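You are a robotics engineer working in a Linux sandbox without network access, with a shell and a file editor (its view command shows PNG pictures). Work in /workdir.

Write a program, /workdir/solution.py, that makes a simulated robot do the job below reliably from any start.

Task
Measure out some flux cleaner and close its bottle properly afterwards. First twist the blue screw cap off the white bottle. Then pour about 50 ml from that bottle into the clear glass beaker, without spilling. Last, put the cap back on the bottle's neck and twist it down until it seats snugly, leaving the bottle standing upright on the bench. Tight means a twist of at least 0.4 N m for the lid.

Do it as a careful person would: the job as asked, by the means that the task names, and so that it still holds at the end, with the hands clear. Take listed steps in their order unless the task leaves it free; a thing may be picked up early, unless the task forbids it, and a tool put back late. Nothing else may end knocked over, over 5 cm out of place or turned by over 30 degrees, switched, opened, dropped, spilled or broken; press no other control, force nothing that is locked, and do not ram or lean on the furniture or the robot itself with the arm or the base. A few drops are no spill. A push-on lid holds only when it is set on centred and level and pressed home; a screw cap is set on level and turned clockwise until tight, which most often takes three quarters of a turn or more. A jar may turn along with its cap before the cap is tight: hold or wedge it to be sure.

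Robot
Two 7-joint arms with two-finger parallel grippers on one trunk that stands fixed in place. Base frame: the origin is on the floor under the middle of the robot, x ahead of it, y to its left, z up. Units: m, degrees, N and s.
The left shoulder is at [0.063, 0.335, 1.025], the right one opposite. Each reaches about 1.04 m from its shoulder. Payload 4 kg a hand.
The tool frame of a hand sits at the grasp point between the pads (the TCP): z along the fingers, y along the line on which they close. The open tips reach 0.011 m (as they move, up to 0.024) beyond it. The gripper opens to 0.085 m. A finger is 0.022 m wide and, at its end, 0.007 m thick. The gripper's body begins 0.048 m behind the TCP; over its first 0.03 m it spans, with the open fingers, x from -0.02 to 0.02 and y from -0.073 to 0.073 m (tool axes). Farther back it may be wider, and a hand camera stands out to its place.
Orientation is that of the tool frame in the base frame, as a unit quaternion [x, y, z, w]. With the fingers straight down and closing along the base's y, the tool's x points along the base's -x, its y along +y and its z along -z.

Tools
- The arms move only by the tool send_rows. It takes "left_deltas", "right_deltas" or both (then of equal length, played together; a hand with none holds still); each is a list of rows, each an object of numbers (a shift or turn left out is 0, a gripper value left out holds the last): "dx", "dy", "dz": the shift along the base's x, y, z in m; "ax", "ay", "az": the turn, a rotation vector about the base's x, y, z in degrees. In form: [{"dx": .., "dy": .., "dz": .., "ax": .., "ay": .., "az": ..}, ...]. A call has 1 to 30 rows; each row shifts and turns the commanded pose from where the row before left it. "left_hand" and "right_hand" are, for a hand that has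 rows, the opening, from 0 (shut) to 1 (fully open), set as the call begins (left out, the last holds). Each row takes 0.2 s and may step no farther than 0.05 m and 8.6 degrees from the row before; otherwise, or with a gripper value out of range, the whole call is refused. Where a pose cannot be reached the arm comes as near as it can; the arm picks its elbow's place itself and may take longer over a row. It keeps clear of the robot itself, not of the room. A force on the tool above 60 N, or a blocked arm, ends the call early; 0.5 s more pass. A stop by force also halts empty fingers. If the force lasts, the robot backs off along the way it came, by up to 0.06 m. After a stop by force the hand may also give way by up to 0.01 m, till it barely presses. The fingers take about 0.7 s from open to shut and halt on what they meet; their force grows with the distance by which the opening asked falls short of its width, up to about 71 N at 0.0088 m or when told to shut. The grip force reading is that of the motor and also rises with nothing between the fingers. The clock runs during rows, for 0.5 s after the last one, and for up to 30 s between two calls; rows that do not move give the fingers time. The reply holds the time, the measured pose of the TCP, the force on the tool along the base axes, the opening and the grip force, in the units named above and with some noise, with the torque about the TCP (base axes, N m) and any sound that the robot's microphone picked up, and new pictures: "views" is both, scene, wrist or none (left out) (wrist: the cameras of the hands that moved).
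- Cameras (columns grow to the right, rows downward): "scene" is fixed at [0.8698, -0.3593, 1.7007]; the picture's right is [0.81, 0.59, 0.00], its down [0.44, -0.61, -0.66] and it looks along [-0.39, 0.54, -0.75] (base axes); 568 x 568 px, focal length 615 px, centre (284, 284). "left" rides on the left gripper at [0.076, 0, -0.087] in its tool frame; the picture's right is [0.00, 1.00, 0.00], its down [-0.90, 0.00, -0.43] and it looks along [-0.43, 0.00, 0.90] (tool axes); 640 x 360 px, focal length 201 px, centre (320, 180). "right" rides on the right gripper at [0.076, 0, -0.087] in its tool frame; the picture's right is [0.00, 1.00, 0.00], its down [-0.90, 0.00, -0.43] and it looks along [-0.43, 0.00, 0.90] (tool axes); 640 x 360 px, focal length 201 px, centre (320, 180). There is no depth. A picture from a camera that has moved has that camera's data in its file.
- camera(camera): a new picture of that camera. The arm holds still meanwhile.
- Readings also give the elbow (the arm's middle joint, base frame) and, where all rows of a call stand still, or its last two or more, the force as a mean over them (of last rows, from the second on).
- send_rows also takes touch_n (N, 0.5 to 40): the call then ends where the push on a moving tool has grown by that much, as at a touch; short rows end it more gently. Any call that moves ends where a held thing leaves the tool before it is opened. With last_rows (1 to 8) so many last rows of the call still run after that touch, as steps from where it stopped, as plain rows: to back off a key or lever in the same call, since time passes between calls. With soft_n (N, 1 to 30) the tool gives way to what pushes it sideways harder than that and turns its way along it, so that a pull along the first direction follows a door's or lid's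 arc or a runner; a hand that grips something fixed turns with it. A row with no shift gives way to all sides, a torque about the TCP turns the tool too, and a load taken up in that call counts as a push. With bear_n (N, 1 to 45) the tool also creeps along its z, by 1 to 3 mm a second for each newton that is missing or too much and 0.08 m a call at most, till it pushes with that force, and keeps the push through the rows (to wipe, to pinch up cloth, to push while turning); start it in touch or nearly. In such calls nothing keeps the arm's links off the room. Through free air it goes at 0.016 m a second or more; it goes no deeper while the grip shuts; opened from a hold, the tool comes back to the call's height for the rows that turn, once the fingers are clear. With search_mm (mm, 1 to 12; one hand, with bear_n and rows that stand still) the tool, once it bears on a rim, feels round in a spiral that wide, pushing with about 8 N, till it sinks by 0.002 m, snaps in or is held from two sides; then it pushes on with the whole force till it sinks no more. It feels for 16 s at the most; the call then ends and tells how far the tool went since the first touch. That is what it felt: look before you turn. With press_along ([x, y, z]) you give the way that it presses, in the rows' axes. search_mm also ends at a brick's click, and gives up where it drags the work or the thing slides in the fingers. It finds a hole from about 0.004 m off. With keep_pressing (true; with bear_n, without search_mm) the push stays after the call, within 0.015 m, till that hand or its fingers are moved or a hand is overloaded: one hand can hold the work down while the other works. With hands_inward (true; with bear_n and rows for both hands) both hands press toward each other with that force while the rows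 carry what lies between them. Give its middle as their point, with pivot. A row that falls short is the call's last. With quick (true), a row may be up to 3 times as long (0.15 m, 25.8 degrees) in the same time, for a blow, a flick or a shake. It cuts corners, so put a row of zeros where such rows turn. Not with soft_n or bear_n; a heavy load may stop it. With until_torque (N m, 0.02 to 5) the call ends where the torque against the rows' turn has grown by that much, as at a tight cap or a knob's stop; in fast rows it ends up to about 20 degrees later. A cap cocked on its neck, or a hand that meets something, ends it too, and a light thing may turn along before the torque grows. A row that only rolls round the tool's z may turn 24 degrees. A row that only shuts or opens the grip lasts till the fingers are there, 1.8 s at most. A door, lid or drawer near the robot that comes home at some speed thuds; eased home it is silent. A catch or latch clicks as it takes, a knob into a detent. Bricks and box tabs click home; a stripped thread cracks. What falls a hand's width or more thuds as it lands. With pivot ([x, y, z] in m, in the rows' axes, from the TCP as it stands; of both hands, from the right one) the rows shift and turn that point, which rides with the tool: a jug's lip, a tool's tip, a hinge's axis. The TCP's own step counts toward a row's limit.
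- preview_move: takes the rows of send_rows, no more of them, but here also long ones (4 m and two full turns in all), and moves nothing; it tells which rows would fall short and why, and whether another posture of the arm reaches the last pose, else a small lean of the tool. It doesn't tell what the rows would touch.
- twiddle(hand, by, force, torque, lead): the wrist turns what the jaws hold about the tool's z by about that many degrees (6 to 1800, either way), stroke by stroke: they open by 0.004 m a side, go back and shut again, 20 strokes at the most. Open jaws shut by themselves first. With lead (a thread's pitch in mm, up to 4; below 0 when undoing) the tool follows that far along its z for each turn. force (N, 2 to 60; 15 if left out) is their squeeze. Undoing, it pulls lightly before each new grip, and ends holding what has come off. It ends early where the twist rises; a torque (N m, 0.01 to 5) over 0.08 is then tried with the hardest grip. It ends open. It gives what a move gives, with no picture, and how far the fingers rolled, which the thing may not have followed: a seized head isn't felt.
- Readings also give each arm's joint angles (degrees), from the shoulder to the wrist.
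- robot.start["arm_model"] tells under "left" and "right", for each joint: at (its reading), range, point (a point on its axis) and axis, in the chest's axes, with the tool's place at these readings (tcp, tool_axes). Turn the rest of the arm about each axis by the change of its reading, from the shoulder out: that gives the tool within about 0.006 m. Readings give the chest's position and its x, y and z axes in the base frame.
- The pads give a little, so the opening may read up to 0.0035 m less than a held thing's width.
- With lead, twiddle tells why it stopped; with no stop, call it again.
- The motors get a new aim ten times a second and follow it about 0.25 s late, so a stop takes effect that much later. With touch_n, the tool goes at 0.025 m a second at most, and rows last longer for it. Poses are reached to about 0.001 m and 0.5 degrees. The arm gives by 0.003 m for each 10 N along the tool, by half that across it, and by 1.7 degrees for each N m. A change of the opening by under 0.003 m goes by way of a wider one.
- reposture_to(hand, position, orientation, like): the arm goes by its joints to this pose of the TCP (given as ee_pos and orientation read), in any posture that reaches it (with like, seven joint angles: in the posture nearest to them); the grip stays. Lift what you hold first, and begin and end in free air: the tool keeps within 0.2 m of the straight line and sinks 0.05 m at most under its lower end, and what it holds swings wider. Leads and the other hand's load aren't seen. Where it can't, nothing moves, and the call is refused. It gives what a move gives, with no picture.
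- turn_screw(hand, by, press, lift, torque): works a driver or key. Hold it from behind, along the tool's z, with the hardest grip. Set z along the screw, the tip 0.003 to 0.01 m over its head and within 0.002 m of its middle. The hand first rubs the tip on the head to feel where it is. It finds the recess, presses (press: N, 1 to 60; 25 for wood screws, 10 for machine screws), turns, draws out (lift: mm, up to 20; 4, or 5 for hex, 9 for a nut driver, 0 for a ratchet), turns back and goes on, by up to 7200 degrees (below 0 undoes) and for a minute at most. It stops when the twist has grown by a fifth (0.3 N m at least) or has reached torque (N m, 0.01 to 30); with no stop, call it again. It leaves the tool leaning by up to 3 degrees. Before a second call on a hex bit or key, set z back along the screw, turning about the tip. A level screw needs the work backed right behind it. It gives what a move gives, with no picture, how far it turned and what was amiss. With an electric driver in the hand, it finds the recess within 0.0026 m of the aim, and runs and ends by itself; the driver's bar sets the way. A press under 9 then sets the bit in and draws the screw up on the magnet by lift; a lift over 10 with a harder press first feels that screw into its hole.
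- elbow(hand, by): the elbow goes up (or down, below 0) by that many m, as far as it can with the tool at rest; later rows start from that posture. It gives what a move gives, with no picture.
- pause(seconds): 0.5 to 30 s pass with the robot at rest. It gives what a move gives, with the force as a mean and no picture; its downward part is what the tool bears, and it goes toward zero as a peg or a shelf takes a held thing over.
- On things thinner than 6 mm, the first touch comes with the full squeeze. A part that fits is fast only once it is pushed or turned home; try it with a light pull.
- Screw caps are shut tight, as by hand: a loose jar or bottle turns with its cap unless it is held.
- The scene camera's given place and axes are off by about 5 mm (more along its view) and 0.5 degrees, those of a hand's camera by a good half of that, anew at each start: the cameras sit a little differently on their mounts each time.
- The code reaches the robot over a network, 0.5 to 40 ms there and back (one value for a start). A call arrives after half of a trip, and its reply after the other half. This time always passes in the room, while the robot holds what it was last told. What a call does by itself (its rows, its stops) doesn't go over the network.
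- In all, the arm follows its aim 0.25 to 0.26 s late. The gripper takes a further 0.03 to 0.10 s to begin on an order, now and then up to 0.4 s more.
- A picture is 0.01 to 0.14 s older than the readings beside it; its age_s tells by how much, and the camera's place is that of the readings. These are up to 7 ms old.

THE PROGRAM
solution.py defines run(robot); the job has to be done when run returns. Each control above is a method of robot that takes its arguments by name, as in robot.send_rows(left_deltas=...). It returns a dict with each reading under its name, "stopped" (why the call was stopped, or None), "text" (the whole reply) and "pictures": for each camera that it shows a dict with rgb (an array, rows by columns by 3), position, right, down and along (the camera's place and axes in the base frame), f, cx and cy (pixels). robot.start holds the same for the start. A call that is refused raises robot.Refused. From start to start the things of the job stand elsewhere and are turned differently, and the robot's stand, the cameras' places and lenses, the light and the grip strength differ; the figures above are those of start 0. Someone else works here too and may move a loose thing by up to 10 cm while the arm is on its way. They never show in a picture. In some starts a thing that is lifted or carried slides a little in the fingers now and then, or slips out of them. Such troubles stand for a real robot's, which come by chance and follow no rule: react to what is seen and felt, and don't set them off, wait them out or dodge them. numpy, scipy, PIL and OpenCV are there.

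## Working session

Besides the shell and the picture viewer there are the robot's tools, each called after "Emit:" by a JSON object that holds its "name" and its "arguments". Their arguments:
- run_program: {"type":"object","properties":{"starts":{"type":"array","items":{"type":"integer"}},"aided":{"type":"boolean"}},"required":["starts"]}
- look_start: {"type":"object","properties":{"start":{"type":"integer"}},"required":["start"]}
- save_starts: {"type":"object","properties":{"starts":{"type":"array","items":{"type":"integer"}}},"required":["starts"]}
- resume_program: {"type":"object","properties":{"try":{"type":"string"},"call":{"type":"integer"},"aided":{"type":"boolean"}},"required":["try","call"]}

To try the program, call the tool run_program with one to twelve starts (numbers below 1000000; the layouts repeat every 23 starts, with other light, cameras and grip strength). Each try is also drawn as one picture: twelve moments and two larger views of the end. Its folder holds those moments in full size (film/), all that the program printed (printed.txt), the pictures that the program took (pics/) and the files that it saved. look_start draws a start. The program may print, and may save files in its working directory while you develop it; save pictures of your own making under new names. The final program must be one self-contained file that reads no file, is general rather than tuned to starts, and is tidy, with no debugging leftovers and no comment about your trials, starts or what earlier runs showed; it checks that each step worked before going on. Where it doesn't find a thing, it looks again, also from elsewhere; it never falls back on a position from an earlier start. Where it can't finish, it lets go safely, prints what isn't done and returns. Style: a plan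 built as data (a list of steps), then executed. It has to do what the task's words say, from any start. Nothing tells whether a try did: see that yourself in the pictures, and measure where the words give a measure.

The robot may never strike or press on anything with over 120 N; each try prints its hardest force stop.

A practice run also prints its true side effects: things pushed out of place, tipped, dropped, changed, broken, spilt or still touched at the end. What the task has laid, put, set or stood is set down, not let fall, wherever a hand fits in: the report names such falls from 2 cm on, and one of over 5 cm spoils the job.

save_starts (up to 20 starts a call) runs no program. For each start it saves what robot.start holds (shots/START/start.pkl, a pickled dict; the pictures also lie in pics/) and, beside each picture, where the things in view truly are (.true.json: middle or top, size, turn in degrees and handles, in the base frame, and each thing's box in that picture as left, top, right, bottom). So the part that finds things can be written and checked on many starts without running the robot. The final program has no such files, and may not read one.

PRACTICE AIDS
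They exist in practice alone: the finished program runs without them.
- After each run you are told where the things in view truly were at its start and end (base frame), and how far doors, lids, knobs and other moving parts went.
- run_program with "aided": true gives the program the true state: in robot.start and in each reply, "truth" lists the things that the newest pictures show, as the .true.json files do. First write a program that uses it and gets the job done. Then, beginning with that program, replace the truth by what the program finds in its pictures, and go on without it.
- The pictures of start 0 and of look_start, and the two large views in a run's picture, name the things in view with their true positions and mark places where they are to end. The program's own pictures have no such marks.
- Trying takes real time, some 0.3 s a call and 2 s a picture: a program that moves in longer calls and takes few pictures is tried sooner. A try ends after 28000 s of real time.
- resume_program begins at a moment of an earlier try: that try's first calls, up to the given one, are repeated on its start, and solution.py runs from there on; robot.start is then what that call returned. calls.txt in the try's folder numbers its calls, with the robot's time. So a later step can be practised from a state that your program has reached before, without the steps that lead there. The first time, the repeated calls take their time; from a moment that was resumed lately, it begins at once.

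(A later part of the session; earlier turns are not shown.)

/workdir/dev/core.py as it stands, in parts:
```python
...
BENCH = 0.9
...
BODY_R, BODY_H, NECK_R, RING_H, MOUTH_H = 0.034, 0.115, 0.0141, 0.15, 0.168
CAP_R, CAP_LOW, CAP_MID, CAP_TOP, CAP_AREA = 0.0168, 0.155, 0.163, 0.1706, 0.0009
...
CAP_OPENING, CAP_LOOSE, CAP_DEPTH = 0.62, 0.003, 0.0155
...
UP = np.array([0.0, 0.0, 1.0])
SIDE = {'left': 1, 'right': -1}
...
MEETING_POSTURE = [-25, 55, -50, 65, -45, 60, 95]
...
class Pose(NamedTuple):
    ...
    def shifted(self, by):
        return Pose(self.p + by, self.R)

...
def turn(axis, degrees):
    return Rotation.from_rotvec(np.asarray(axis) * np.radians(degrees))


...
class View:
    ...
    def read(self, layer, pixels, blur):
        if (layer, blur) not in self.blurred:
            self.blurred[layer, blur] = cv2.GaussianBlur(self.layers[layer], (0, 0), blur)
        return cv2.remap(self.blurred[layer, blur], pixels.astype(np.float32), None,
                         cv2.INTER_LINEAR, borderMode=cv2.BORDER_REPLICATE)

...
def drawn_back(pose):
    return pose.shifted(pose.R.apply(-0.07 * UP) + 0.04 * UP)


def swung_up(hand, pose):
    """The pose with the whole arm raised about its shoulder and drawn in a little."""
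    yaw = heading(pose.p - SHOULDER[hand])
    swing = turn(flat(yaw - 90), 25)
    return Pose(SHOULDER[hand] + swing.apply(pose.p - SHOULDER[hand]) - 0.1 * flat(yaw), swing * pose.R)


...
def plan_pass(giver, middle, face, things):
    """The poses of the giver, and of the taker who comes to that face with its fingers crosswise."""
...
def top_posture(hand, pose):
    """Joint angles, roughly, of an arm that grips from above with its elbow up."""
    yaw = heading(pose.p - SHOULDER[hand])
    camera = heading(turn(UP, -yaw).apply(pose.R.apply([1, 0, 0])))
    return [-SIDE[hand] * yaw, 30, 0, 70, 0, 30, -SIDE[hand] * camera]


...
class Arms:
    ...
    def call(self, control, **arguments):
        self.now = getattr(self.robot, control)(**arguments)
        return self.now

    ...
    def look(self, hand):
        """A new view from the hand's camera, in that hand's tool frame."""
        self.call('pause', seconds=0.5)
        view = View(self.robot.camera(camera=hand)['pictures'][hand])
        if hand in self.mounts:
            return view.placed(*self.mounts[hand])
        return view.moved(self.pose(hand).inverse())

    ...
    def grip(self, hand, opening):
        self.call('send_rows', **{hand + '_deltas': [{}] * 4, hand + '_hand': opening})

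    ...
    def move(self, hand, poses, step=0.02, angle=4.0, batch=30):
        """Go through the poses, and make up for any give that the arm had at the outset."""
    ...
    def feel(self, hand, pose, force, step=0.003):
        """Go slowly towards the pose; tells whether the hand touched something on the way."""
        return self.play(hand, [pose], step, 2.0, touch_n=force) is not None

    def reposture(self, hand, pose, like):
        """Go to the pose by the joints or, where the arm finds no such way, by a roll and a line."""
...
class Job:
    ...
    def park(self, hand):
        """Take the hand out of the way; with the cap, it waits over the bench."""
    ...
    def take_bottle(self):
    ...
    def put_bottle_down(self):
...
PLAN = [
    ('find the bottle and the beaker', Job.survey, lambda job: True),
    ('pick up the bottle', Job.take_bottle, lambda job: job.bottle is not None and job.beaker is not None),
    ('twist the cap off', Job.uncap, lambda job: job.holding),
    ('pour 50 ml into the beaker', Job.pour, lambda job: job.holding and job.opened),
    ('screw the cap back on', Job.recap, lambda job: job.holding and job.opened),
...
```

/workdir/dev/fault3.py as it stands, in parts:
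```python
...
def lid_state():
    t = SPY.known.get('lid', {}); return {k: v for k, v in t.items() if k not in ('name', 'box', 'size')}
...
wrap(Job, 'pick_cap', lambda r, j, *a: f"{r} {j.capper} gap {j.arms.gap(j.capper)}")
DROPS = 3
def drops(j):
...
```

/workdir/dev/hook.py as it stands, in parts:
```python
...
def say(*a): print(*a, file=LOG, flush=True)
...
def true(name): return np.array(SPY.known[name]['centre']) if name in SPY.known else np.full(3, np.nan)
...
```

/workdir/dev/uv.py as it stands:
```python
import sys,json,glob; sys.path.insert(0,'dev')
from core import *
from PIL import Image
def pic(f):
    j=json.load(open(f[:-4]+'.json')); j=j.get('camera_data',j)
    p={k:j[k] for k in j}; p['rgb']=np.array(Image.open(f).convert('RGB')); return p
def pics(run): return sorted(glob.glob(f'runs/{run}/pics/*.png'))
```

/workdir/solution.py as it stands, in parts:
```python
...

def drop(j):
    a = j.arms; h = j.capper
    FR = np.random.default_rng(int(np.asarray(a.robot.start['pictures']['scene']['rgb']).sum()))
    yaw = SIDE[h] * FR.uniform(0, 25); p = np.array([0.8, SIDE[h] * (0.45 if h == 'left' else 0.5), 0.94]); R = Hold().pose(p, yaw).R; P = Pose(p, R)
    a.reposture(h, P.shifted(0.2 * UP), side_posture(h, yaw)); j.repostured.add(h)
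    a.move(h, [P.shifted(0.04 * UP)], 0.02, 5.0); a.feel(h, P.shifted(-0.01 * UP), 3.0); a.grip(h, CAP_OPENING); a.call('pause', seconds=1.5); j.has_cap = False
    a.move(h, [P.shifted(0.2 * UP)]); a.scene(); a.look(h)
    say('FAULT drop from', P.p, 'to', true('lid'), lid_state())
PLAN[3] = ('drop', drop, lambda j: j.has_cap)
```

Emit:
{"name": "run_program", "arguments": {"starts": [5,11,8,3], "aided": true}}

```text
start 5: the program ran to its end; ended at 204 s after 121 calls; force stops 0; side effects: none; picture: runs/038_start5/film.png
truly, at the start (base frame, m): flux cleaner bottle middle [0.651, 0.014, 0.984], turned 74.0 degrees; lab beaker middle [0.837, -0.073, 0.947], turned -96.0 degrees; lid middle [0.651, 0.014, 1.063], turned 74.0 degrees; marker pen middle [0.57, -0.3, 0.909], turned -70.0 degrees; steel parts dish middle [0.61, -0.118, 0.921], turned -90.0 degrees
truly, at the end (base frame, m): flux cleaner bottle middle [0.653, 0.015, 0.984], turned 54.0 degrees; lab beaker middle [0.837, -0.073, 0.947], turned -96.0 degrees; steel parts dish middle [0.61, -0.118, 0.921], turned -90.0 degrees; marker pen middle [0.57, -0.3, 0.909], turned -70.0 degrees; lot card middle [0.56, 0.47, 0.9], turned -93.0 degrees
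truly, parts that move: flux cleaner spray bottle trigger turns from 0 (shut) to 20 (open) degrees: -0 at the start, -0 to -0 on the way, -0 at the end
Not done: screw the cap back on (the fallen cap was not found within reach).

start 11: the program ran to its end; ended at 399 s after 210 calls; force stops 0; side effects: none; picture: runs/038_start11/film.png
truly, at the start (base frame, m): flux cleaner bottle middle [0.852, -0.071, 0.984], turned -42.0 degrees; lab beaker middle [0.804, -0.281, 0.947], turned 106.0 degrees
truly, at the end (base frame, m): flux cleaner bottle middle [0.852, -0.07, 0.984], turned -42.0 degrees; lab beaker middle [0.804, -0.281, 0.947], turned 106.0 degrees; lid middle [0.852, -0.07, 1.063], turned 110.0 degrees; flux cleaner spray bottle trigger middle [0.974, 0.191, 1.08], turned to -0.0 degrees (shut 0.0, open 20.0); flux cleaner spray bottle middle [0.974, 0.16, 1.012], turned -90.0 degrees; steel parts dish middle [0.674, -0.22, 0.921], turned -90.0 degrees; lot card middle [0.71, 0.32, 0.9], turned -93.0 degrees; marker pen middle [0.72, -0.45, 0.909], turned -70.0 degrees
truly, parts that move: flux cleaner spray bottle trigger turns from 0 (shut) to 20 (open) degrees: -0 at the start, -0 to -0 on the way, -0 at the end; left side bench drawer slides from 0 (shut) to 415 (open) mm: 0 at the start, 0 to 0 on the way, 0 at the end; parts scale tare button slides from 0 (shut) to 2 (open) mm: -0 at the start, -0 to -0 on the way, -0 at the end; desk fan vanes turns from 0 (shut) to 180 (open) degrees: 0 at the start, 0 to 0 on the way, 0 at the end; desk fan speed dial turns from 0 (shut) to 120 (open) degrees: 0 at the start, 0 to 0 on the way, 0 at the end
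Done: about 0 ml poured, cap tight, bottle standing.

start 8: the program ran to its end; ended at 530 s after 277 calls; force stops 0; side effects: none; picture: runs/038_start8/film.png
truly, at the start (base frame, m): flux cleaner bottle middle [0.892, 0.23, 0.984], turned 142.0 degrees; lab beaker middle [0.687, -0.012, 0.947], turned -38.0 degrees
truly, at the end (base frame, m): flux cleaner bottle middle [0.887, 0.221, 0.984], turned 137.0 degrees; lab beaker middle [0.687, -0.012, 0.947], turned -38.0 degrees; lid middle [0.887, 0.221, 1.063], turned 147.0 degrees; flux cleaner spray bottle trigger middle [1.027, 0.241, 1.08], turned to -0.0 degrees (shut 0.0, open 20.0); flux cleaner spray bottle middle [1.027, 0.21, 1.012], turned -90.0 degrees; lot card middle [0.71, 0.37, 0.9], turned -93.0 degrees; ink pad middle [0.94, 0.4, 0.908], turned -90.0 degrees; rubber stamp middle [0.91, 0.53, 0.939], turned -90.0 degrees; lot card middle [0.71, 0.53, 0.9], turned -88.0 degrees; steel parts dish middle [0.727, -0.17, 0.921], turned -90.0 degrees
truly, parts that move: flux cleaner spray bottle trigger turns from 0 (shut) to 20 (open) degrees: -0 at the start, -0 to -0 on the way, -0 at the end; left side bench drawer slides from 0 (shut) to 415 (open) mm: 0 at the start, 0 to 0 on the way, 0 at the end; right side bench drawer slides from 0 (shut) to 415 (open) mm: 0 at the start, 0 to 0 on the way, 0 at the end; desk fan vanes turns from 0 (shut) to 180 (open) degrees: 0 at the start, 0 to 0 on the way, 0 at the end; desk fan speed dial turns from 0 (shut) to 120 (open) degrees: 0 at the start, 0 to 0 on the way, 0 at the end; parts scale tare button slides from 0 (shut) to 2 (open) mm: -0 at the start, -0 to -0 on the way, -0 at the end
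Done: about 0 ml poured, cap tight, bottle standing.

start 3: the program ran to its end; ended at 418 s after 222 calls; force stops 0; side effects: none; picture: runs/038_start3/film.png
truly, at the start (base frame, m): flux cleaner bottle middle [0.757, -0.09, 0.984], turned -96.0 degrees; lab beaker middle [0.954, -0.223, 0.947], turned 36.0 degrees
truly, at the end (base frame, m): flux cleaner bottle middle [0.759, -0.09, 0.984], turned -78.0 degrees; lab beaker middle [0.954, -0.223, 0.947], turned 36.0 degrees; lid middle [0.759, -0.09, 1.063], turned 63.0 degrees; steel parts dish middle [0.731, -0.27, 0.921], turned -90.0 degrees; flux cleaner spray bottle trigger middle [1.031, 0.141, 1.08], turned to -0.0 degrees (shut 0.0, open 20.0); flux cleaner spray bottle middle [1.031, 0.11, 1.012], turned -90.0 degrees
truly, parts that move: flux cleaner spray bottle trigger turns from 0 (shut) to 20 (open) degrees: -0 at the start, -0 to -0 on the way, -0 at the end; left side bench drawer slides from 0 (shut) to 415 (open) mm: 0 at the start, 0 to 0 on the way, 0 at the end; parts scale tare button slides from 0 (shut) to 2 (open) mm: -0 at the start, -0 to -0 on the way, -0 at the end; desk fan vanes turns from 0 (shut) to 180 (open) degrees: 0 at the start, 0 to 0 on the way, 0 at the end
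Done: about 0 ml poured, cap tight, bottle standing.
```

```bash
cd /workdir && for k in 5 11 8 3; do echo == $k; awk '/take_cap_off\/twist/{f=1} f' runs/038_start$k/log.txt | grep -v "fit_held\|carry\|raise_elbow\|let_bottle_go\|fit_standing\|beaker_sign\|flux IN" | sed "s/'centre': [^]]*], //; s/, 'foot_top.*//" | cut -c1-200; done
```

```text
== 5
48 92.6 take_cap_off/twist twiddle  lid IN HAND [-0.8 -0.  15.8] tilt 22; it has come off its thread and is still held ['fingers rolled: -301.0', 'strokes: 3']
    57 reposture left like [-29.  30. -20. 115.   0. -40.  15.] got [-10.9, 28.4, -6.3, 99.2, -18.5, -27.0, 17.8]
59 122.1  send_rows  stopped in row 17 (left hand): the force on the tool changed by as much as was asked; the commanded pose now lies on the row's line, as far along as the tool got 
FAULT drop from [0.8  0.45 0.94] to [0.8  0.46 0.92] {'yaw': -66.0, 'tilt': 153
    66 reposture left like [ 31.   4.  -0.  73.   0. 103. 148.] got [36.5, -15.7, 19.6, 93.5, 32.1, 65.8, 140.4]
    77 scan cap_sign [891. 281.] err [  89. -182.] strength 0.35
    82 scan cap_sign [723. 455.] err [-79.  -8.] strength 0.00
    87 scan cap_sign [891. 275.] err [  89. -188.] strength 0.33
    92 scan cap_sign [888. 275.] err [  86. -188.] strength 0.34
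    98 scan cap_sign [723. 452.] err [-79. -11.] strength 0.00
    103 scan cap_sign [891. 275.] err [  89. -188.] strength 0.30
!!! TROUBLE 103 Trouble ('the fallen cap was not found within reach',) ['recap', 'fetch_cap'] [48.9, 4.0, 49.7, 61.5, 4.5, 97.1, 159.6] [28.6, 26.2, 9.7, 113.0, 32.7, -43.1, -25.6]
END 203.9
== 11
55 97.7 take_cap_off/twist twiddle  lid IN HAND [ 0.2  0.2 16.7] tilt 23; it has come off its thread and is still held ['fingers rolled: -301.0', 'strokes: 3']
59 109.6 take_cap_off/lift_capper send_rows  lid IN HAND [-0.1 -0.  14.1] tilt 22;  
65 121.6  send_rows  lid IN HAND [-0.9  0.4  9.6] tilt 78;  
    66 reposture left like [-21.  30. -20. 115.   0. -40.  15.] got [-38.9, 35.1, -42.5, 98.1, -18.6, -26.8, 38.5]
67 124.4  send_rows  lid IN HAND [-84.4  -1.7 -49.5] tilt 180;  ['heard: thud']
!!! TROUBLE 67 Slipped ('what the left hand held has slipped',) [] [-37.9, 54.6, -41.9, 105.1, -3.7, -49.2, 35.6] [24.6, 55.0, -28.8, 66.9, 32.1, -12.8, 17.2]
    71 reposture left like [-21.  30. -20. 115.   0. -40.  15.] got [-20.0, 28.9, -12.1, 99.0, 5.0, -25.3, 1.8]
73 136.8  send_rows  stopped in row 17 (left hand): the force on the tool changed by as much as was asked; the commanded pose now lies on the row's line, as far along as the tool got 
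FAULT drop from [0.8  0.45 0.94] to [0.74 0.45 0.91] {'yaw': 50.0, 'tilt': 180
    80 reposture left like [ 34.   8.  -1.  69.   0. 104. 145.] got [35.2, -15.4, 18.9, 93.3, 31.5, 65.8, 141.1]
    94 scan cap_sign [735. 443.] err [-1. -2.] strength 1.91
    112 reposture right like [ 35.  -1.   6.  78.   0. 103. 152.] got [35.6, -15.4, 18.9, 93.3, 32.0, 66.0, 140.3]
    114 reposture left like [-9. 30.  0. 70.  0. 30. -6.] got [-5.4, 9.9, 4.5, 73.3, 0.3, 62.0, -5.6]
    117 fit_fallen_cap [736.64 445.34 907.  ] axis [0. 0. 1.] q 0.48 err [ 0.64  0.34 -1.  ] {'yaw': 50.0, 'tilt': 180
    119 reposture left like [-9. 30.  0. 70.  0. 30. -6.] got [-8.7, 10.0, 1.0, 73.0, 0.4, 62.1, -5.6]
    122 fit_fallen_cap [736.24 445.63 907.  ] axis [0. 0. 1.] q 0.50 err [ 0.24  0.63 -1.  ] {'yaw': 50.0, 'tilt': 180
124 233.9 fetch_cap/pick_cap send_rows  lid IN HAND [-2.1  0.3 16. ] tilt 178;  
    125 pick_cap [-0.17 -0.    0.98] left gap 0.0333
    125 plan_pass left middle [-2.58  0.   17.93] true [-1.75 -0.23 16.55] face [-0.17 -0.    0.98]
    130 reposture left like [-25  55 -50  65 -45  60  95] got [-25.0, 55.7, -37.4, 63.8, -70.5, 76.0, 66.9]
    131 reposture right like [-25  55 -50  65 -45  60  95] got [-15.0, 65.3, -63.5, 49.7, -36.7, 61.9, 137.5]
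138 273.5 turn_cap/park reposture_to  lid IN HAND [-0.2 -0.5 17.9] tilt 89;  
    138 reposture left like [ 34.   8.  -1.  69.   0. 104. 145.] got [36.8, -15.7, 19.8, 93.6, 32.4, 65.8, 140.2]
    138 hollowness 0.028 seen [ 0.58 -0.94 75.12] true in capper [-0.24 -0.47 17.9 ] cap [-0.47  0.   15.5 ]
    139 reposture right like [ 35.  -1.   6.  78.   0. 103. 152.] got [36.0, -15.6, 19.4, 93.4, 31.8, 65.9, 140.8]
    140 choose_hands left
    142 reposture left like [ 12.  30. -20. 115.   0. -40.  15.] got [20.3, 32.5, -9.2, 93.7, -5.1, -24.0, 9.3]
    169 present [ 0.68 -0.2   1.14]
    171 bring_capper [15.2, 29.8, 22.2, 44.6, -23.6, 89.1, 123.1]
    173 likeliest_spot [-0.47  0.  ]
175 330.9 recap/set_cap_on send_rows  stopped in row 15 (right hand): the force on the tool changed by as much as was asked; the commanded pose now lies on the row's line, as far along as the tool got
    177 see_cap lift 2.8 q 0.29 seat [-0.91  0.06 20.1 ] cap [-0.47  0.   17.3 ] true [-0.02 -0.42 16.68]
END 398.6
== 8
55 122.4 take_cap_off/twist twiddle  lid IN HAND [-1.2 -0.2 15.4] tilt 21; it has come off its thread and is still held ['fingers rolled: -391.0', 'strokes: 4']
    64 reposture right like [-30.  30. -20. 115.   0. -40.  15.] got [-12.5, 29.3, -1.6, 97.3, -10.3, -25.0, 9.1]
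66 144.7  send_rows  stopped in row 17 (right hand): the force on the tool changed by as much as was asked; the commanded pose now lies on the row's line, as far along as the tool got 
FAULT drop from [ 0.8  -0.5   0.94] to [ 0.77 -0.5   0.91] {'yaw': -143.0, 'tilt': 180
    73 reposture right like [ 34.  11.  -4.  61.   1. 108. 143.] got [49.9, -17.4, 27.4, 93.5, 37.8, 69.0, 135.6]
    89 scan cap_sign [ 780. -502.] err [ 8. -2.] strength 2.00
    106 reposture left like [ 47.  -1.  18.  78.   0. 103. 152.] got [38.2, -15.9, 20.6, 93.6, 33.0, 66.1, 139.4]
    108 reposture right like [-13.  30.   0.  70.   0.  30.  -2.] got [-10.4, 10.5, 3.8, 74.7, -0.7, 49.7, -0.9]
    111 fit_fallen_cap [ 771.97 -499.99  907.88] axis [0. 0. 1.] q 0.49 err [-0.03  0.01 -0.12] {'yaw': -143.0, 'tilt': 180
    113 reposture right like [-13.  30.   0.  70.   0.  30.  -2.] got [-27.7, 10.5, -18.1, 76.0, 6.8, 49.1, -6.1]
    116 fit_fallen_cap [ 771.8 -499.8  907. ] axis [0. 0. 1.] q 0.49 err [-0.2  0.2 -1. ] {'yaw': -143.0, 'tilt': 180
118 246.1 fetch_cap/pick_cap send_rows  lid IN HAND [-3.4  0.3 19.9] tilt 180;  
    119 pick_cap [-0.34  0.    0.94] right gap 0.0328
    119 plan_pass right middle [-3.99  0.   20.79] true [-2.82  0.32 19.53] face [-0.34  0.    0.94]
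    124 reposture right like [-25  55 -50  65 -45  60  95] got [-9.5, 73.1, -66.0, 50.6, -49.4, 58.3, 60.4]
    125 reposture left like [-25  55 -50  65 -45  60  95] got [-45.6, 64.6, -78.7, 73.7, -29.6, 50.2, 138.4]
131 281.4 fetch_cap/turn_cap send_rows  lid IN HAND [-0.8  0.2 16.1] tilt 90;  
    132 reposture right like [ 34.  11.  -4.  61.   1. 108. 143.] got [51.1, -17.5, 27.8, 93.5, 38.5, 69.5, 134.8]
    132 hollowness 0.024 seen [ 0.74  1.61 75.13] true in capper [-0.92  0.12 15.99] cap [-1.14  0.   15.5 ]
    133 reposture left like [ 47.  -1.  18.  78.   0. 103. 152.] got [36.8, -15.5, 19.7, 93.2, 32.3, 66.5, 140.1]
    135 choose_hands right
    137 reposture right like [ 14.  30. -20. 115.   0. -40.  15.] got [45.6, 46.6, 17.9, 66.6, -5.9, -9.4, -7.3]
153 324.3 fetch_cap/take_bottle send_rows  stopped in row 6 (right hand): the arm was blocked; the commanded pose is now the measured one ['stops so far: 1']
!!! TROUBLE 153 Slipped ('the bottle did not lift freely',) ['recap', 'fetch_cap', 'take_bottle'] [16.0, 28.6, 34.6, 63.4, 6.0, 53.2, 147.8] [41.3, 73.1, 22.5, 32.9, -13.2, 0.6, -8.4]
    158 choose_hands right
159 337.4 take_bottle/open_holder send_rows   ['stops so far: 1']
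160 338.3 take_bottle/reach_for_bottle send_rows   ['stops so far: 1']
161 339.3 reach_for_bottle/see_standing pause   ['stops so far: 1']
164 340.6 beaker_has_moved/all_views pause   ['stops so far: 1']
166 341.6 beaker_has_moved/all_views pause   ['stops so far: 1']
168 346.4 take_bottle/reach_for_bottle send_rows   ['stops so far: 1']
169 347.4 reach_for_bottle/see_standing pause   ['stops so far: 1']
171 349.7 take_bottle/reach_for_bottle send_rows   ['stops so far: 1']
172 350.7 reach_for_bottle/see_standing pause   ['stops so far: 1']
174 351.6 take_bottle/reach_for_bottle send_rows   ['stops so far: 1']
175 353.3 fetch_cap/take_bottle send_rows   ['stops so far: 1']
176 355.3 fetch_cap/take_bottle send_rows  stopped in row 5 (right hand): the arm was blocked; the commanded pose is now the measured one ['stops so far: 2']
!!! TROUBLE 176 Slipped ('the bottle did not lift freely',) ['recap', 'fetch_cap', 'take_bottle'] [16.0, 28.6, 34.5, 63.4, 6.0, 53.2, 147.8] [40.7, 72.2, 20.1, 34.6, -14.2, -0.9, -5.0]
    181 choose_hands right
182 368.1 take_bottle/open_holder send_rows   ['stops so far: 2']
183 369.1 take_bottle/reach_for_bottle send_rows   ['stops so far: 2']
184 370.1 reach_for_bottle/see_standing pause   ['stops so far: 2']
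187 371.3 beaker_has_moved/all_views pause   ['stops so far: 2']
189 372.3 beaker_has_moved/all_views pause   ['stops so far: 2']
191 377.2 take_bottle/reach_for_bottle send_rows   ['stops so far: 2']
192 378.2 reach_for_bottle/see_standing pause   ['stops so far: 2']
194 380.5 take_bottle/reach_for_bottle send_rows   ['stops so far: 2']
195 381.5 reach_for_bottle/see_standing pause   ['stops so far: 2']
197 382.4 take_bottle/reach_for_bottle send_rows   ['stops so far: 2']
198 384.2 fetch_cap/take_bottle send_rows   ['stops so far: 2']
199 386.2 fetch_cap/take_bottle send_rows  stopped in row 5 (right hand): the arm was blocked; the commanded pose is now the measured one ['stops so far: 3']
!!! TROUBLE 199 Slipped ('the bottle did not lift freely',) ['recap', 'fetch_cap', 'take_bottle'] [15.9, 28.6, 34.5, 63.4, 6.0, 53.2, 147.8] [41.0, 70.9, 20.3, 36.2, -16.1, -1.3, -3.2]
    204 choose_hands right
205 399.5 take_bottle/open_holder send_rows   ['stops so far: 3']
206 400.5 take_bottle/reach_for_bottle send_rows   ['stops so far: 3']
207 401.2 take_bottle/reach_for_bottle send_rows   ['stops so far: 3']
208 402.2 reach_for_bottle/see_standing pause   ['stops so far: 3']
211 403.4 beaker_has_moved/all_views pause   ['stops so far: 3']
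213 404.5 beaker_has_moved/all_views pause   ['stops so far: 3']
215 409.4 take_bottle/reach_for_bottle send_rows   ['stops so far: 3']
216 410.4 reach_for_bottle/see_standing pause   ['stops so far: 3']
218 412.7 take_bottle/reach_for_bottle send_rows   ['stops so far: 3']
219 413.7 reach_for_bottle/see_standing pause   ['stops so far: 3']
221 414.6 take_bottle/reach_for_bottle send_rows   ['stops so far: 3']
222 416.3 fetch_cap/take_bottle send_rows   ['stops so far: 3']
223 418.2 fetch_cap/take_bottle send_rows   ['stops so far: 3']
224 419.2 check_hold/see_held pause   ['stops so far: 3']
232 430.6 recap/present send_rows   ['stops so far: 3']
233 431.6 check_hold/see_held pause   ['stops so far: 3']
    234 present [0.68 0.25 1.14]
235 435.5 recap/bring_capper send_rows   ['stops so far: 3']
    235 bring_capper [9.4, 29.3, 20.9, 45.1, -24.1, 89.6, 125.8]
236 436.6 set_cap_on/see_held pause   ['stops so far: 3']
    237 likeliest_spot [-1.14  0.  ]
238 439.3 recap/set_cap_on send_rows   ['stops so far: 3']
239 440.0 recap/set_cap_on send_rows   ['stops so far: 3']
240 443.7 recap/set_cap_on send_rows  stopped in row 16 (left hand): the force on the tool changed by as much as was asked; the commanded pose now lies on the row's line, as far along as the tool got 
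241 444.8 set_cap_on/see_cap pause   ['stops so far: 3']
    242 see_cap lift 2.7 q 0.23 seat [-0.07  0.29 20.35] cap [-1.14  0.   17.61] true [-0.44  0.04 16.35]
243 446.5 recap/set_cap_on send_rows   ['stops so far: 3']
244 447.5 tighten/see_held pause   ['stops so far: 3']
246 448.5 tighten/twist send_rows   ['stops so far: 3']
247 449.2 tighten/twist send_rows   ['stops so far: 3']
249 490.0 recap/tighten send_rows   ['stops so far: 3']
250 491.9 tighten/lift_capper send_rows   ['stops so far: 3']
251 496.4 tighten/lift_capper send_rows   ['stops so far: 3']
252 497.1 tighten/lift_capper send_rows   ['stops so far: 3']
253 498.1 tighten/see_held pause   ['stops so far: 3']
255 500.9 recap/park send_rows   ['stops so far: 3']
261 509.3 lower_bottle/see_held pause   ['stops so far: 3']
263 512.0 put_bottle_down/lower_bottle send_rows   ['stops so far: 3']
264 513.5 put_bottle_down/lower_bottle send_rows   ['stops so far: 3']
265 514.5 lower_bottle/see_held pause   ['stops so far: 3']
267 516.1 put_bottle_down/lower_bottle send_rows   ['stops so far: 3']
268 517.0 put_bottle_down/lower_bottle send_rows   ['stops so far: 3']
274 530.4 put_bottle_down/see_standing pause   ['stops so far: 3']
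END 530.4
== 3
77 126.0 take_cap_off/twist twiddle  lid IN HAND [ 0.3  0.1 16.8] tilt 22; it has come off its thread and is still held ['fingers rolled: -301.0', 'strokes: 3']
85 145.7  send_rows  lid IN HAND [-0.3  0.2 13.8] tilt 44;  
    86 reposture left like [-29.  30. -20. 115.   0. -40.  15.] got [-5.5, 28.3, 0.2, 99.0, -19.7, -26.5, 15.9]
88 155.6  send_rows  stopped in row 17 (left hand): the force on the tool changed by as much as was asked; the commanded pose now lies on the row's line, as far along as the tool got 
FAULT drop from [0.8  0.45 0.94] to [0.77 0.45 0.91] {'yaw': 116.0, 'tilt': 180
    95 reposture left like [ 34.   8.  -1.  68.   0. 104. 144.] got [37.0, -15.6, 20.0, 93.3, 32.3, 66.1, 140.2]
    108 scan cap_sign [777. 449.] err [4. 3.] strength 1.00
    125 reposture right like [ 30.   1.   1.  76.   0. 103. 151.] got [35.2, -15.5, 19.1, 93.2, 31.0, 65.7, 141.4]
    127 reposture left like [-9. 30.  0. 70.  0. 30. -6.] got [-17.1, 9.5, -11.0, 77.2, 7.1, 48.9, -10.7]
    130 fit_fallen_cap [772.29 445.08 908.42] axis [0. 0. 1.] q 0.54 err [-0.71 -0.92  0.42] {'yaw': 116.0, 'tilt': 180
    132 reposture left like [-9. 30.  0. 70.  0. 30. -6.] got [-23.4, 9.4, -19.4, 77.9, 10.4, 49.0, -13.6]
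    135 fit_fallen_cap [772.28 445.64 907.02] axis [0. 0. 1.] q 0.51 err [-0.72 -0.36 -0.98] {'yaw': 116.0, 'tilt': 180
137 255.1 fetch_cap/pick_cap send_rows  lid IN HAND [-2.4  0.1 18.3] tilt 180;  
    139 pick_cap [-0.34 -0.    0.94] left gap 0.0328
    139 plan_pass left middle [-3.24 -0.   19.03] true [-2.58 -0.58 18.19] face [-0.34 -0.    0.94]
    144 reposture left like [-25  55 -50  65 -45  60  95] got [-36.9, 66.4, -66.7, 76.3, -60.1, 53.0, 74.4]
    145 reposture right like [-25  55 -50  65 -45  60  95] got [-14.8, 65.4, -63.8, 49.1, -36.0, 62.3, 136.9]
151 291.1 fetch_cap/turn_cap send_rows  lid IN HAND [ 0.4  0.4 17.9] tilt 90;  
    152 reposture left like [ 34.   8.  -1.  68.   0. 104. 144.] got [36.7, -15.6, 19.7, 93.3, 32.2, 66.2, 140.2]
    152 hollowness 0.012 seen [-0.09  0.22 74.89] true in capper [ 0.35  0.36 17.9 ] cap [ 0.42  0.   15.5 ]
    153 reposture right like [ 30.   1.   1.  76.   0. 103. 151.] got [36.8, -15.6, 19.9, 93.3, 32.0, 66.0, 140.5]
    155 choose_hands left
    157 reposture left like [ 16.  30. -20. 115.   0. -40.  15.] got [17.6, 25.7, -17.6, 107.4, -7.2, -30.4, 13.2]
    182 present [ 0.68 -0.25  1.14]
183 344.0 recap/bring_capper send_rows  lid IN HAND [ 0.5  0.4 14.5] tilt 22;  
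    183 bring_capper [10.1, 28.7, 21.6, 46.1, -24.0, 89.1, 125.4]
    185 likeliest_spot [0.42 0.  ]
188 351.9 recap/set_cap_on send_rows  stopped in row 18 (right hand): the force on the tool changed by as much as was asked; the commanded pose now lies on the row's line, as far along as the tool got
    190 see_cap lift 2.7 q 0.30 seat [ 0.81  0.07 18.02] cap [ 0.42  0.   15.32] true [ 0.88 -0.25 14.24]
196 377.1 tighten/twist twiddle  the twist at the wrist rose to the torque asked for ['fingers rolled: 263.0', 'strokes: 3']
END 418.0
```

```bash
cd /workdir && python - <<'E'
s=open('dev/fault3.py').read()
head=s[:s.index("DROPS = 3")]
open('dev/fault6.py','w').write(head+'''
def drop(j):
    a = j.arms
    FR = np.random.default_rng(int(np.asarray(a.robot.start['pictures']['scene']['rgb']).sum()))
    j.put_bottle_down(); j.park(j.holder)
    g, t = j.holder, j.capper
    mid = np.array([0, 0, 0.012])
    gives, takes = plan_pass(g, mid, np.array([-1., 0, 0]), [(j.bottle, BODY_R, MOUTH_H)])
    takes = takes.shifted(takes.R.apply((CAP_DEPTH - j.cap[2]) * UP))
    a.grip(g, CAP_OPENING)
    a.reposture(t, takes, MEETING_POSTURE); a.reposture(g, gives.shifted(gives.R.apply(-0.06 * UP)), MEETING_POSTURE); j.repostured |= {g, t}
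    a.move(g, [gives], 0.005); a.grip(g, 0.0); a.grip(t, CAP_OPENING); j.has_cap = False
    a.move(t, [takes.shifted(takes.R.apply(-0.06 * UP))], 0.01); j.park(t)
    edge = 0.62 if j.spray is None else 0.62
    p = np.array([FR.uniform(0.66, 0.7), SIDE[g] * (0.5 if g == 'left' else 0.52), BENCH + CAP_R]); yaw = FR.uniform(-70, 70)
    R = turn(UP, yaw) * Rotation.from_quat([1, 0, 0, 0]); at = Pose(p - R.apply(mid), R)
    a.reposture(g, swung_up(g, at), top_posture(g, at)); a.move(g, [drawn_back(at), at.shifted(0.02 * UP)]); a.feel(g, at.shifted(-0.01 * UP), 2.0)
    a.grip(g, CAP_OPENING); a.call('pause', seconds=1.5); a.move(g, [drawn_back(at)], 0.01); a.look(g)
    say('FAULT laid', p, yaw, 'to', true('lid'), lid_state())
    j.park(g); j.take_bottle()
PLAN[3] = ('drop', drop, lambda j: j.has_cap)
''')
E
cat dev/core.py dev/hook.py dev/fault6.py > solution.py && python -c "import solution" && rm -f log.txt
```

```text
(no output)
```

Emit:
{"name": "run_program", "arguments": {"starts": [2,11,15,4], "aided": true}}

```text
start 2: the program ran to its end; ended at 377 s after 218 calls; force stops 0; side effects: none; picture: runs/039_start2/film.png
truly, at the start (base frame, m): flux cleaner bottle middle [0.763, 0.131, 0.984], turned -114.0 degrees; lab beaker middle [0.779, -0.07, 0.947], turned -132.0 degrees
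truly, at the end (base frame, m): flux cleaner bottle middle [0.78, 0.116, 0.984], turned -119.0 degrees; lab beaker middle [0.779, -0.07, 0.947], turned -132.0 degrees; lot card middle [0.71, 0.27, 0.9], turned -93.0 degrees; flux cleaner spray bottle trigger middle [1.031, 0.141, 1.08], turned to -0.0 degrees (shut 0.0, open 20.0); ink pad middle [0.94, 0.3, 0.908], turned -90.0 degrees; flux cleaner spray bottle middle [1.031, 0.11, 1.012], turned -90.0 degrees; lot card middle [0.71, 0.43, 0.9], turned -88.0 degrees; rubber stamp middle [0.91, 0.43, 0.939], turned -90.0 degrees
truly, parts that move: flux cleaner spray bottle trigger turns from 0 (shut) to 20 (open) degrees: -0 at the start, -0 to -0 on the way, -0 at the end; left side bench drawer slides from 0 (shut) to 415 (open) mm: 0 at the start, 0 to 0 on the way, 0 at the end; right side bench drawer slides from 0 (shut) to 415 (open) mm: 0 at the start, 0 to 0 on the way, 0 at the end; desk fan vanes turns from 0 (shut) to 180 (open) degrees: 0 at the start, 0 to 0 on the way, 0 at the end; desk fan speed dial turns from 0 (shut) to 120 (open) degrees: 0 at the start, 0 to 0 on the way, 0 at the end
Not done: screw the cap back on (the fallen cap was not found within reach).

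start 11: the program ran to its end; ended at 304 s after 175 calls; force stops 0; side effects: none; picture: runs/039_start11/film.png
truly, at the start (base frame, m): flux cleaner bottle middle [0.852, -0.071, 0.984], turned -42.0 degrees; lab beaker middle [0.804, -0.281, 0.947], turned 106.0 degrees
truly, at the end (base frame, m): flux cleaner bottle middle [0.853, -0.068, 0.984], turned -27.0 degrees; lab beaker middle [0.804, -0.281, 0.947], turned 106.0 degrees; steel parts dish middle [0.674, -0.22, 0.921], turned -90.0 degrees; flux cleaner spray bottle middle [0.974, 0.16, 1.012], turned -90.0 degrees; flux cleaner spray bottle trigger middle [0.974, 0.191, 1.08], turned to -0.0 degrees (shut 0.0, open 20.0); marker pen middle [0.72, -0.45, 0.909], turned -70.0 degrees; lot card middle [0.71, 0.32, 0.9], turned -93.0 degrees
truly, parts that move: flux cleaner spray bottle trigger turns from 0 (shut) to 20 (open) degrees: -0 at the start, -0 to -0 on the way, -0 at the end; left side bench drawer slides from 0 (shut) to 415 (open) mm: 0 at the start, 0 to 0 on the way, 0 at the end; parts scale tare button slides from 0 (shut) to 2 (open) mm: -0 at the start, -0 to -0 on the way, -0 at the end
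Not done: screw the cap back on (the fallen cap was not found within reach).

start 15: the program ran to its end; ended at 594 s after 260 calls; force stops 0; side effects: none; picture: runs/039_start15/film.png
truly, at the start (base frame, m): flux cleaner bottle middle [0.645, 0.147, 0.984], turned 61.0 degrees; lab beaker middle [0.801, 0.002, 0.947], turned 154.0 degrees; lid middle [0.645, 0.147, 1.063], turned 61.0 degrees
truly, at the end (base frame, m): flux cleaner bottle middle [0.648, 0.148, 0.984], turned 53.0 degrees; lab beaker middle [0.801, 0.002, 0.947], turned 154.0 degrees; lid middle [0.672, -0.517, 0.917], turned -158.0 degrees; lot card middle [0.71, 0.32, 0.9], turned -93.0 degrees; marker pen middle [0.72, -0.45, 0.909], turned -70.0 degrees
truly, parts that move: left side bench drawer slides from 0 (shut) to 415 (open) mm: 0 at the start, 0 to 0 on the way, 0 at the end; parts scale tare button slides from 0 (shut) to 2 (open) mm: -0 at the start, -0 to -0 on the way, -0 at the end; flux cleaner spray bottle trigger turns from 0 (shut) to 20 (open) degrees: -0 at the start, -0 to -0 on the way, -0 at the end; desk fan speed dial turns from 0 (shut) to 120 (open) degrees: 0 at the start, 0 to 0 on the way, 0 at the end; desk fan vanes turns from 0 (shut) to 180 (open) degrees: 0 at the start, 0 to 0 on the way, 0 at the end; right side bench drawer slides from 0 (shut) to 415 (open) mm: 0 at the start, 0 to 0 on the way, 0 at the end
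Not done: screw the cap back on (the fallen cap was not found within reach).
Not done: stand the bottle on the bench (an earlier step failed).

start 4: the program ran to its end; ended at 537 s after 271 calls; force stops 0; side effects: none; picture: runs/039_start4/film.png
truly, at the start (base frame, m): flux cleaner bottle middle [0.632, 0.268, 0.984], turned -3.0 degrees; lab beaker middle [0.646, 0.058, 0.947], turned -52.0 degrees; lid middle [0.632, 0.268, 1.063], turned -3.0 degrees; steel parts dish middle [0.696, -0.22, 0.921], turned -90.0 degrees
truly, at the end (base frame, m): flux cleaner bottle middle [0.635, 0.274, 0.984], turned 1.0 degrees; lab beaker middle [0.646, 0.058, 0.947], turned -52.0 degrees; lid middle [0.635, 0.274, 1.063], turned 87.0 degrees; lot card middle [0.71, 0.32, 0.9], turned -93.0 degrees; lot card middle [0.71, 0.48, 0.9], turned -88.0 degrees; flux cleaner spray bottle trigger middle [0.996, 0.191, 1.08], turned to -0.0 degrees (shut 0.0, open 20.0); ink pad middle [0.94, 0.35, 0.908], turned -90.0 degrees; flux cleaner spray bottle middle [0.996, 0.16, 1.012], turned -90.0 degrees
truly, parts that move: flux cleaner spray bottle trigger turns from 0 (shut) to 20 (open) degrees: -0 at the start, -0 to -0 on the way, -0 at the end; left side bench drawer slides from 0 (shut) to 415 (open) mm: 0 at the start, 0 to 0 on the way, 0 at the end; parts scale tare button slides from 0 (shut) to 2 (open) mm: -0 at the start, -0 to -0 on the way, -0 at the end
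Done: about 0 ml poured, cap tight, bottle standing.
```

```bash
cd /workdir && for k in 2 11 15 4; do echo == $k; awk '/FAULT/{f=1} f' runs/039_start$k/log.txt | grep -v "fit_held\|carry\|raise_elbow\|let_bottle_go\|fit_standing\|beaker_sign\|flux IN\|choose_h" | sed "s/'centre': [^]]*], //; s/, 'foot_top.*//" | cut -c1-170; done
```

```text
== 2
FAULT laid [0.69 0.5  0.92] -54.25069334816769 to [0.69 0.51 0.92] {'yaw': 36.0, 'tilt': 90
    114 reposture left like [ 39.  -3.  12.  80.   1. 103. 153.] got [38.5, -15.6, 21.1, 93.2, 32.6, 66.5, 139.8]
    116 reposture left like [  1.  30. -20. 115.   0. -40.  15.] got [-7.8, 18.1, -28.2, 121.7, -7.6, -36.5, 13.9]
    169 scan cap_sign [993. 110.] err [ 299. -403.] strength 0.00
    174 scan cap_sign [921. 257.] err [ 227. -256.] strength 0.00
    180 scan cap_sign [885. 296.] err [ 191. -217.] strength 0.02
    186 scan cap_sign [993. 101.] err [ 299. -412.] strength 0.01
    192 scan cap_sign [921. 257.] err [ 227. -256.] strength 0.00
    198 scan cap_sign [921. 257.] err [ 227. -256.] strength 0.00
!!! TROUBLE 198 Trouble ('the fallen cap was not found within reach',) ['recap', 'fetch_cap'] [1.1, 33.9, -22.4, 102.0, -10.6, -34.0, 20.3] [48.7, 3.8, 49.5, 61.9, 4.8, 9
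END 376.8
== 11
FAULT laid [ 0.67 -0.52  0.92] 15.328079827483123 to [ 0.66 -0.53  0.92] {'yaw': 105.0, 'tilt': 90
    102 reposture right like [ 35.  -1.   6.  78.   0. 103. 152.] got [36.7, -15.5, 19.8, 93.2, 32.2, 66.2, 140.1]
    104 reposture right like [  4.  30. -20. 115.   0. -40.  15.] got [5.0, 27.6, -17.6, 103.9, -7.6, -28.8, 14.0]
    128 scan cap_sign [912. 326.] err [248. 852.] strength 0.12
    135 scan cap_sign [912. 326.] err [248. 852.] strength 0.11
    141 scan cap_sign [951. 179.] err [287. 705.] strength 0.37
    147 scan cap_sign [912. 326.] err [248. 852.] strength 0.12
    153 scan cap_sign [912. 326.] err [248. 852.] strength 0.11
    158 scan cap_sign [951. 182.] err [287. 708.] strength 0.33
!!! TROUBLE 158 Trouble ('the fallen cap was not found within reach',) ['recap', 'fetch_cap'] [50.0, 3.8, 50.7, 61.9, 4.5, 97.0, 159.1] [10.4, 41.7, -12.8, 83.1, -7.9, -2
END 304.1
== 15
FAULT laid [ 0.68 -0.52  0.92] -68.54879430046726 to [ 0.67 -0.52  0.92] {'yaw': -158.0, 'tilt': 90
    99 reposture right like [ 39.  14.  -2.  60.   0. 105. 139.] got [49.9, -17.5, 27.3, 93.5, 37.7, 69.1, 135.5]
    101 reposture right like [ 24.  30. -20. 115.   0. -40.  15.] got [17.7, 20.4, -26.8, 118.3, -8.9, -35.9, 15.4]
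    127 scan cap_sign [ 666. -526.] err [-6. -9.] strength 1.00
    145 reposture right like [-18.  30.   0.  70.   0.  30.   3.] got [-19.3, 3.6, -0.2, 84.5, -1.7, 56.8, 4.8]
    148 fit_fallen_cap [ 670.04 -515.62  915.8 ] axis [-0.32  0.95  0.  ] q 0.44 err [-1.96  1.38 -1.2 ] {'yaw': -158.0, 'tilt': 90
    150 reposture right like [-16.  30.   0.  70.   0.  30. -55.] got [-15.6, 10.6, 2.3, 70.4, -0.9, 74.1, -53.2]
    153 fit_fallen_cap [ 671.08 -514.17  909.  ] axis [0. 0. 1.] q 0.43 err [-0.92  2.83 -8.  ] {'yaw': -158.0, 'tilt': 90
    155 pick_cap None right gap 0.0532
    159 reposture right like [ 39.  14.  -2.  60.   0. 105. 139.] got [50.8, -17.6, 27.7, 93.7, 38.5, 69.2, 134.9]
    163 scan cap_sign [ 657. -565.] err [-15. -48.] strength 1.00
    167 reposture right like [-21.  30.   0.  70.   0.  30.   6.] got [-28.6, 4.5, -6.0, 83.0, -2.1, 57.8, 8.6]
    170 fit_fallen_cap [ 667.22 -540.    917.79] axis [-0.51 -0.86  0.  ] q 0.10 err [ -4.78 -23.     0.79] {'yaw': -158.0, 'tilt': 90
    171 pick_cap None right gap 0.0532
    175 reposture right like [ 39.  14.  -2.  60.   0. 105. 139.] got [50.5, -17.5, 27.5, 93.7, 38.4, 69.2, 135.1]
    179 scan cap_sign [888. 308.] err [216. 825.] strength 0.98
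    182 reposture left like [ 2. 30.  0. 70.  0. 30. -2.] got [-4.2, 17.3, -9.0, 66.5, 6.8, 41.6, -6.2]
    185 fit_fallen_cap [877.69 314.85 917.8 ] axis [-1.  0.  0.] q 0.34 err [205.69 831.85   0.8 ] {'yaw': -158.0, 'tilt': 90
    188 reposture left like [  1.  30.   0.  70.   0.  30. 179.] got [-8.6, 16.0, -14.0, 69.3, 8.7, 40.2, 173.2]
    191 fit_fallen_cap [896.06 313.08 916.01] axis [ 0.44 -0.9   0.  ] q 0.33 err [224.06 830.08  -0.99] {'yaw': -158.0, 'tilt': 90
192 414.3 fetch_cap/pick_cap send_rows  stopped in row 16 (left hand): the force on the tool changed by as much as was asked; the commanded pose now lies on the row's lin
193 416.3 fetch_cap/pick_cap send_rows  lid IN HAND [ 196.  -830.4  -84.7] tilt 90;  
    197 pick_cap None left gap 0.0532
    198 reposture left like [ 27.   1.  -2.  76.   0. 103. 151.] got [36.5, -15.6, 19.8, 93.2, 31.9, 66.1, 140.7]
    205 scan cap_sign [ 669. -526.] err [-3. -9.] strength 2.00
    208 reposture right like [-17.  30.   0.  70.   0.  30.   2.] got [-14.5, 4.0, 4.6, 83.5, -1.8, 57.7, 4.9]
    211 fit_fallen_cap [ 670.33 -515.88  915.8 ] axis [-0.32  0.95  0.  ] q 0.44 err [-1.67  1.12 -1.2 ] {'yaw': -158.0, 'tilt': 90
    214 reposture right like [-17.  30.   0.  70.   0.  30. -55.] got [-16.5, 10.7, 1.0, 70.3, -0.5, 74.1, -53.9]
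    217 fit_fallen_cap [ 671.19 -514.33  909.  ] axis [0. 0. 1.] q 0.43 err [-0.81  2.67 -8.  ] {'yaw': -158.0, 'tilt': 90
    218 pick_cap None right gap 0.0532
    222 reposture right like [ 39.  14.  -2.  60.   0. 105. 139.] got [49.6, -17.2, 27.2, 93.4, 37.6, 69.1, 135.4]
    227 scan cap_sign [ 660. -565.] err [-12. -48.] strength 1.00
    231 reposture right like [-21.  30.   0.  70.   0.  30.   6.] got [-25.2, 4.6, -2.7, 82.8, -1.9, 57.6, 8.3]
    234 fit_fallen_cap [ 667.93 -540.    917.8 ] axis [-0.47 -0.88  0.  ] q 0.10 err [ -4.07 -23.     0.8 ] {'yaw': -158.0, 'tilt': 90
    235 pick_cap None right gap 0.0532
    239 reposture right like [ 39.  14.  -2.  60.   0. 105. 139.] got [50.5, -17.6, 27.5, 93.8, 38.3, 69.0, 135.1]
    243 scan cap_sign [939. 320.] err [267. 837.] strength 0.91
    246 reposture left like [ 1. 30.  0. 70.  0. 30. -1.] got [-5.9, 19.7, -10.0, 68.1, 9.2, 27.6, -6.9]
    249 fit_fallen_cap [929.7  328.84 917.41] axis [-0.98  0.18  0.  ] q 0.28 err [257.7  845.84   0.41] {'yaw': -158.0, 'tilt': 90
    252 reposture left like [   0.   30.    0.   70.    0.   30. -170.] got [-13.0, 19.4, -12.6, 69.2, -12.3, 28.5, -156.9]
    256 fit_fallen_cap [919.26 331.6  909.  ] axis [0. 0. 1.] q 0.24 err [247.26 848.6   -8.  ] {'yaw': -158.0, 'tilt': 90
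    258 pick_cap None left gap 0.0532
!!! TROUBLE 258 Trouble ('the fallen cap was not found within reach',) ['recap', 'fetch_cap'] [-12.5, 19.2, -11.7, 69.5, -13.3, 28.5, -156.4] [53.4, -18.2, 29.1, 93.9, 39
!!! TROUBLE 258 Trouble ('an earlier step failed',) [] [-12.5, 19.2, -11.7, 69.5, -13.3, 28.5, -156.4] [53.4, -18.2, 29.1, 93.9, 39.6, 69.7, 134.2]
    259 reposture left like [ 27.   1.  -2.  76.   0. 103. 151.] got [36.6, -15.5, 19.7, 93.2, 32.1, 66.1, 139.9]
END 594.1
== 4
FAULT laid [ 0.69 -0.52  0.92] -51.06302687367746 to [ 0.68 -0.52  0.92] {'yaw': -141.0, 'tilt': 90
    119 reposture right like [ 40.  35.  -0.  27.   0. 118. 140.] got [35.9, -15.6, 19.2, 93.4, 32.0, 65.8, 140.3]
    121 reposture right like [ 32.  30. -20. 115.   0. -40.  15.] got [33.4, 27.4, -17.6, 104.5, -8.2, -29.6, 14.4]
    145 scan cap_sign [ 681. -532.] err [  0. -17.] strength 1.00
    164 reposture right like [-18.  30.   0.  70.   0.  30.   3.] got [-16.9, 5.6, 2.5, 80.9, -2.2, 58.6, 5.1]
    167 fit_fallen_cap [ 679.55 -513.76  915.8 ] axis [ 0.6 -0.8  0. ] q 0.45 err [-1.45  1.24 -1.2 ] {'yaw': -141.0, 'tilt': 90
    169 reposture right like [-16.  30.   0.  70.   0.  30. -37.] got [-14.4, 11.7, 3.3, 68.5, -1.1, 74.8, -35.9]
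    173 fit_fallen_cap [ 680.26 -512.9   915.8 ] axis [ 0.63 -0.78  0.  ] q 0.43 err [-0.74  2.1  -1.2 ] {'yaw': -141.0, 'tilt': 90
    177 pick_cap [-1. -0. -0.] right gap 0.0333
    177 plan_pass right middle [ 0.32 -0.   12.5 ] true [ 2.2  -0.19 10.6 ] face [-1. -0. -0.]
    179 reposture right like [-25  55 -50  65 -45  60  95] got [-16.1, 26.8, -22.7, 106.1, -123.0, 49.9, 58.2]
    180 reposture left like [-25  55 -50  65 -45  60  95] got [-20.7, 44.8, -71.6, 107.3, 1.4, -34.2, 40.8]
186 368.8 fetch_cap/turn_cap send_rows  lid IN HAND [-0.1  0.6 17.4] tilt 92;  
    187 reposture right like [ 40.  35.  -0.  27.   0. 118. 140.] got [35.5, -15.4, 19.0, 93.4, 31.8, 65.9, 140.5]
    187 hollowness 0.124 seen [-0.11  2.17 75.64] true in capper [-0.37  0.56 17.46] cap [-0.52  0.   15.5 ]
    189 reposture left like [ -66.   21. -106.   78.   21.  107.  146.] got [-91.8, 25.3, -133.9, 92.0, 56.1, 81.5, 122.4]
    193 reposture right like [ 32.  30. -20. 115.   0. -40.  15.] got [36.9, 27.3, -12.7, 104.1, -5.4, -29.3, 10.0]
    219 present [0.68 0.3  1.14]
    220 bring_capper [-29.0, 41.2, -76.3, 45.1, 41.6, 93.1, 98.2]
    222 likeliest_spot [-0.52  0.  ]
223 434.4 recap/set_cap_on send_rows  lid IN HAND [ 0.5  0.4 14.8] tilt 22;  
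224 436.8 recap/set_cap_on send_rows  stopped in row 9 (left hand): the force on the tool changed by as much as was asked; the commanded pose now lies on the row's line, 
    226 see_cap lift 13.6 q 0.20 seat [-1.48 -0.52 29.04] cap [-0.52  0.   15.47] true [ 0.72  0.32 15.73]
    229 likeliest_spot [-0.32  0.  ]
231 444.8 recap/set_cap_on send_rows  stopped in row 10 (left hand): the force on the tool changed by as much as was asked; the commanded pose now lies on the row's line,
    233 see_cap lift 13.3 q 0.20 seat [-0.72  0.34 28.99] cap [-0.52  0.   15.66] true [ 0.43 -0.07 15.14]
    236 likeliest_spot [0.28 0.  ]
238 453.9 recap/set_cap_on send_rows  stopped in row 16 (left hand): the force on the tool changed by as much as was asked; the commanded pose now lies on the row's line,
    240 see_cap lift 2.5 q 0.28 seat [ 0.78 -0.1  18.71] cap [-0.52  0.   16.25] true [ 0.48  0.5  15.  ]
246 498.3 tighten/twist twiddle  the twist at the wrist rose to the torque asked for ['fingers rolled: 262.0', 'strokes: 4']
END 536.6
```

```bash
cd /workdir && cat dev/t51.py dev/t52.py; ls runs/03*/p*pick_cap*.pkl | wc -l
```

```text
import sys,glob,pickle; sys.path.insert(0,'dev')
from uv import *
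def load(f):
    d=pickle.load(open(f,'rb')); c,p=next(iter(d['pics'].items())); v=View(p)
    if c in d['mounts']:
        P=Pose(np.array(d['now'][c+'_ee_pos']),Rotation.from_quat(d['now'][c+'_orientation'])); v=v.placed(*d['mounts'][c]).moved(P)
    return d,c,p,v
if __name__=='__main__':
    tiles=[]
    for f in sys.argv[1:]:
        d,c,p,v=load(f); im=np.zeros((400,640,3),np.uint8); r=np.asarray(p['rgb'])
        m=(v.layers['tint']>0.3); r=r.copy(); e=cv2.dilate(m.astype(np.uint8),np.ones((3,3)))>m; r[e]=(255,0,0)
        s=min(400/r.shape[0],640/r.shape[1]); r=cv2.resize(r,None,fx=s,fy=s); im[:r.shape[0],:r.shape[1]]=r[:400,:640]
        cv2.putText(im,f[-45:],(5,392),0,.5,(255,255,0),1); tiles.append(im)
    while len(tiles)%2: tiles.append(tiles[0]*0)
    Image.fromarray(np.vstack([np.hstack(tiles[i:i+2]) for i in range(0,len(tiles),2)])).save('dev/m.png')
import sys; sys.path.insert(0,'dev')
from t51 import *
for f in sorted(sum((glob.glob(f'runs/{r}_start*/p*-pick_cap.pkl') for r in sys.argv[1:]),[])):
    d,c,p,v=load(f); t=next((t for t in d['truth'] if t['name']=='lid'),None)
    if not t: continue
    m=np.array(t['centre']); fits=[fit_loose_cap(v,np.r_[m[:2],BENCH+h],ax,[.025,.025,.001]) for h,ax in ((.008,lambda y:UP),(CAP_R,flat))]
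    print(f[5:24],t['tilt'],' | '.join(f"{((a-m)*1000).round(1)} {heading(b):.0f} {q:.2f}" for a,b,q in fits))
34
```

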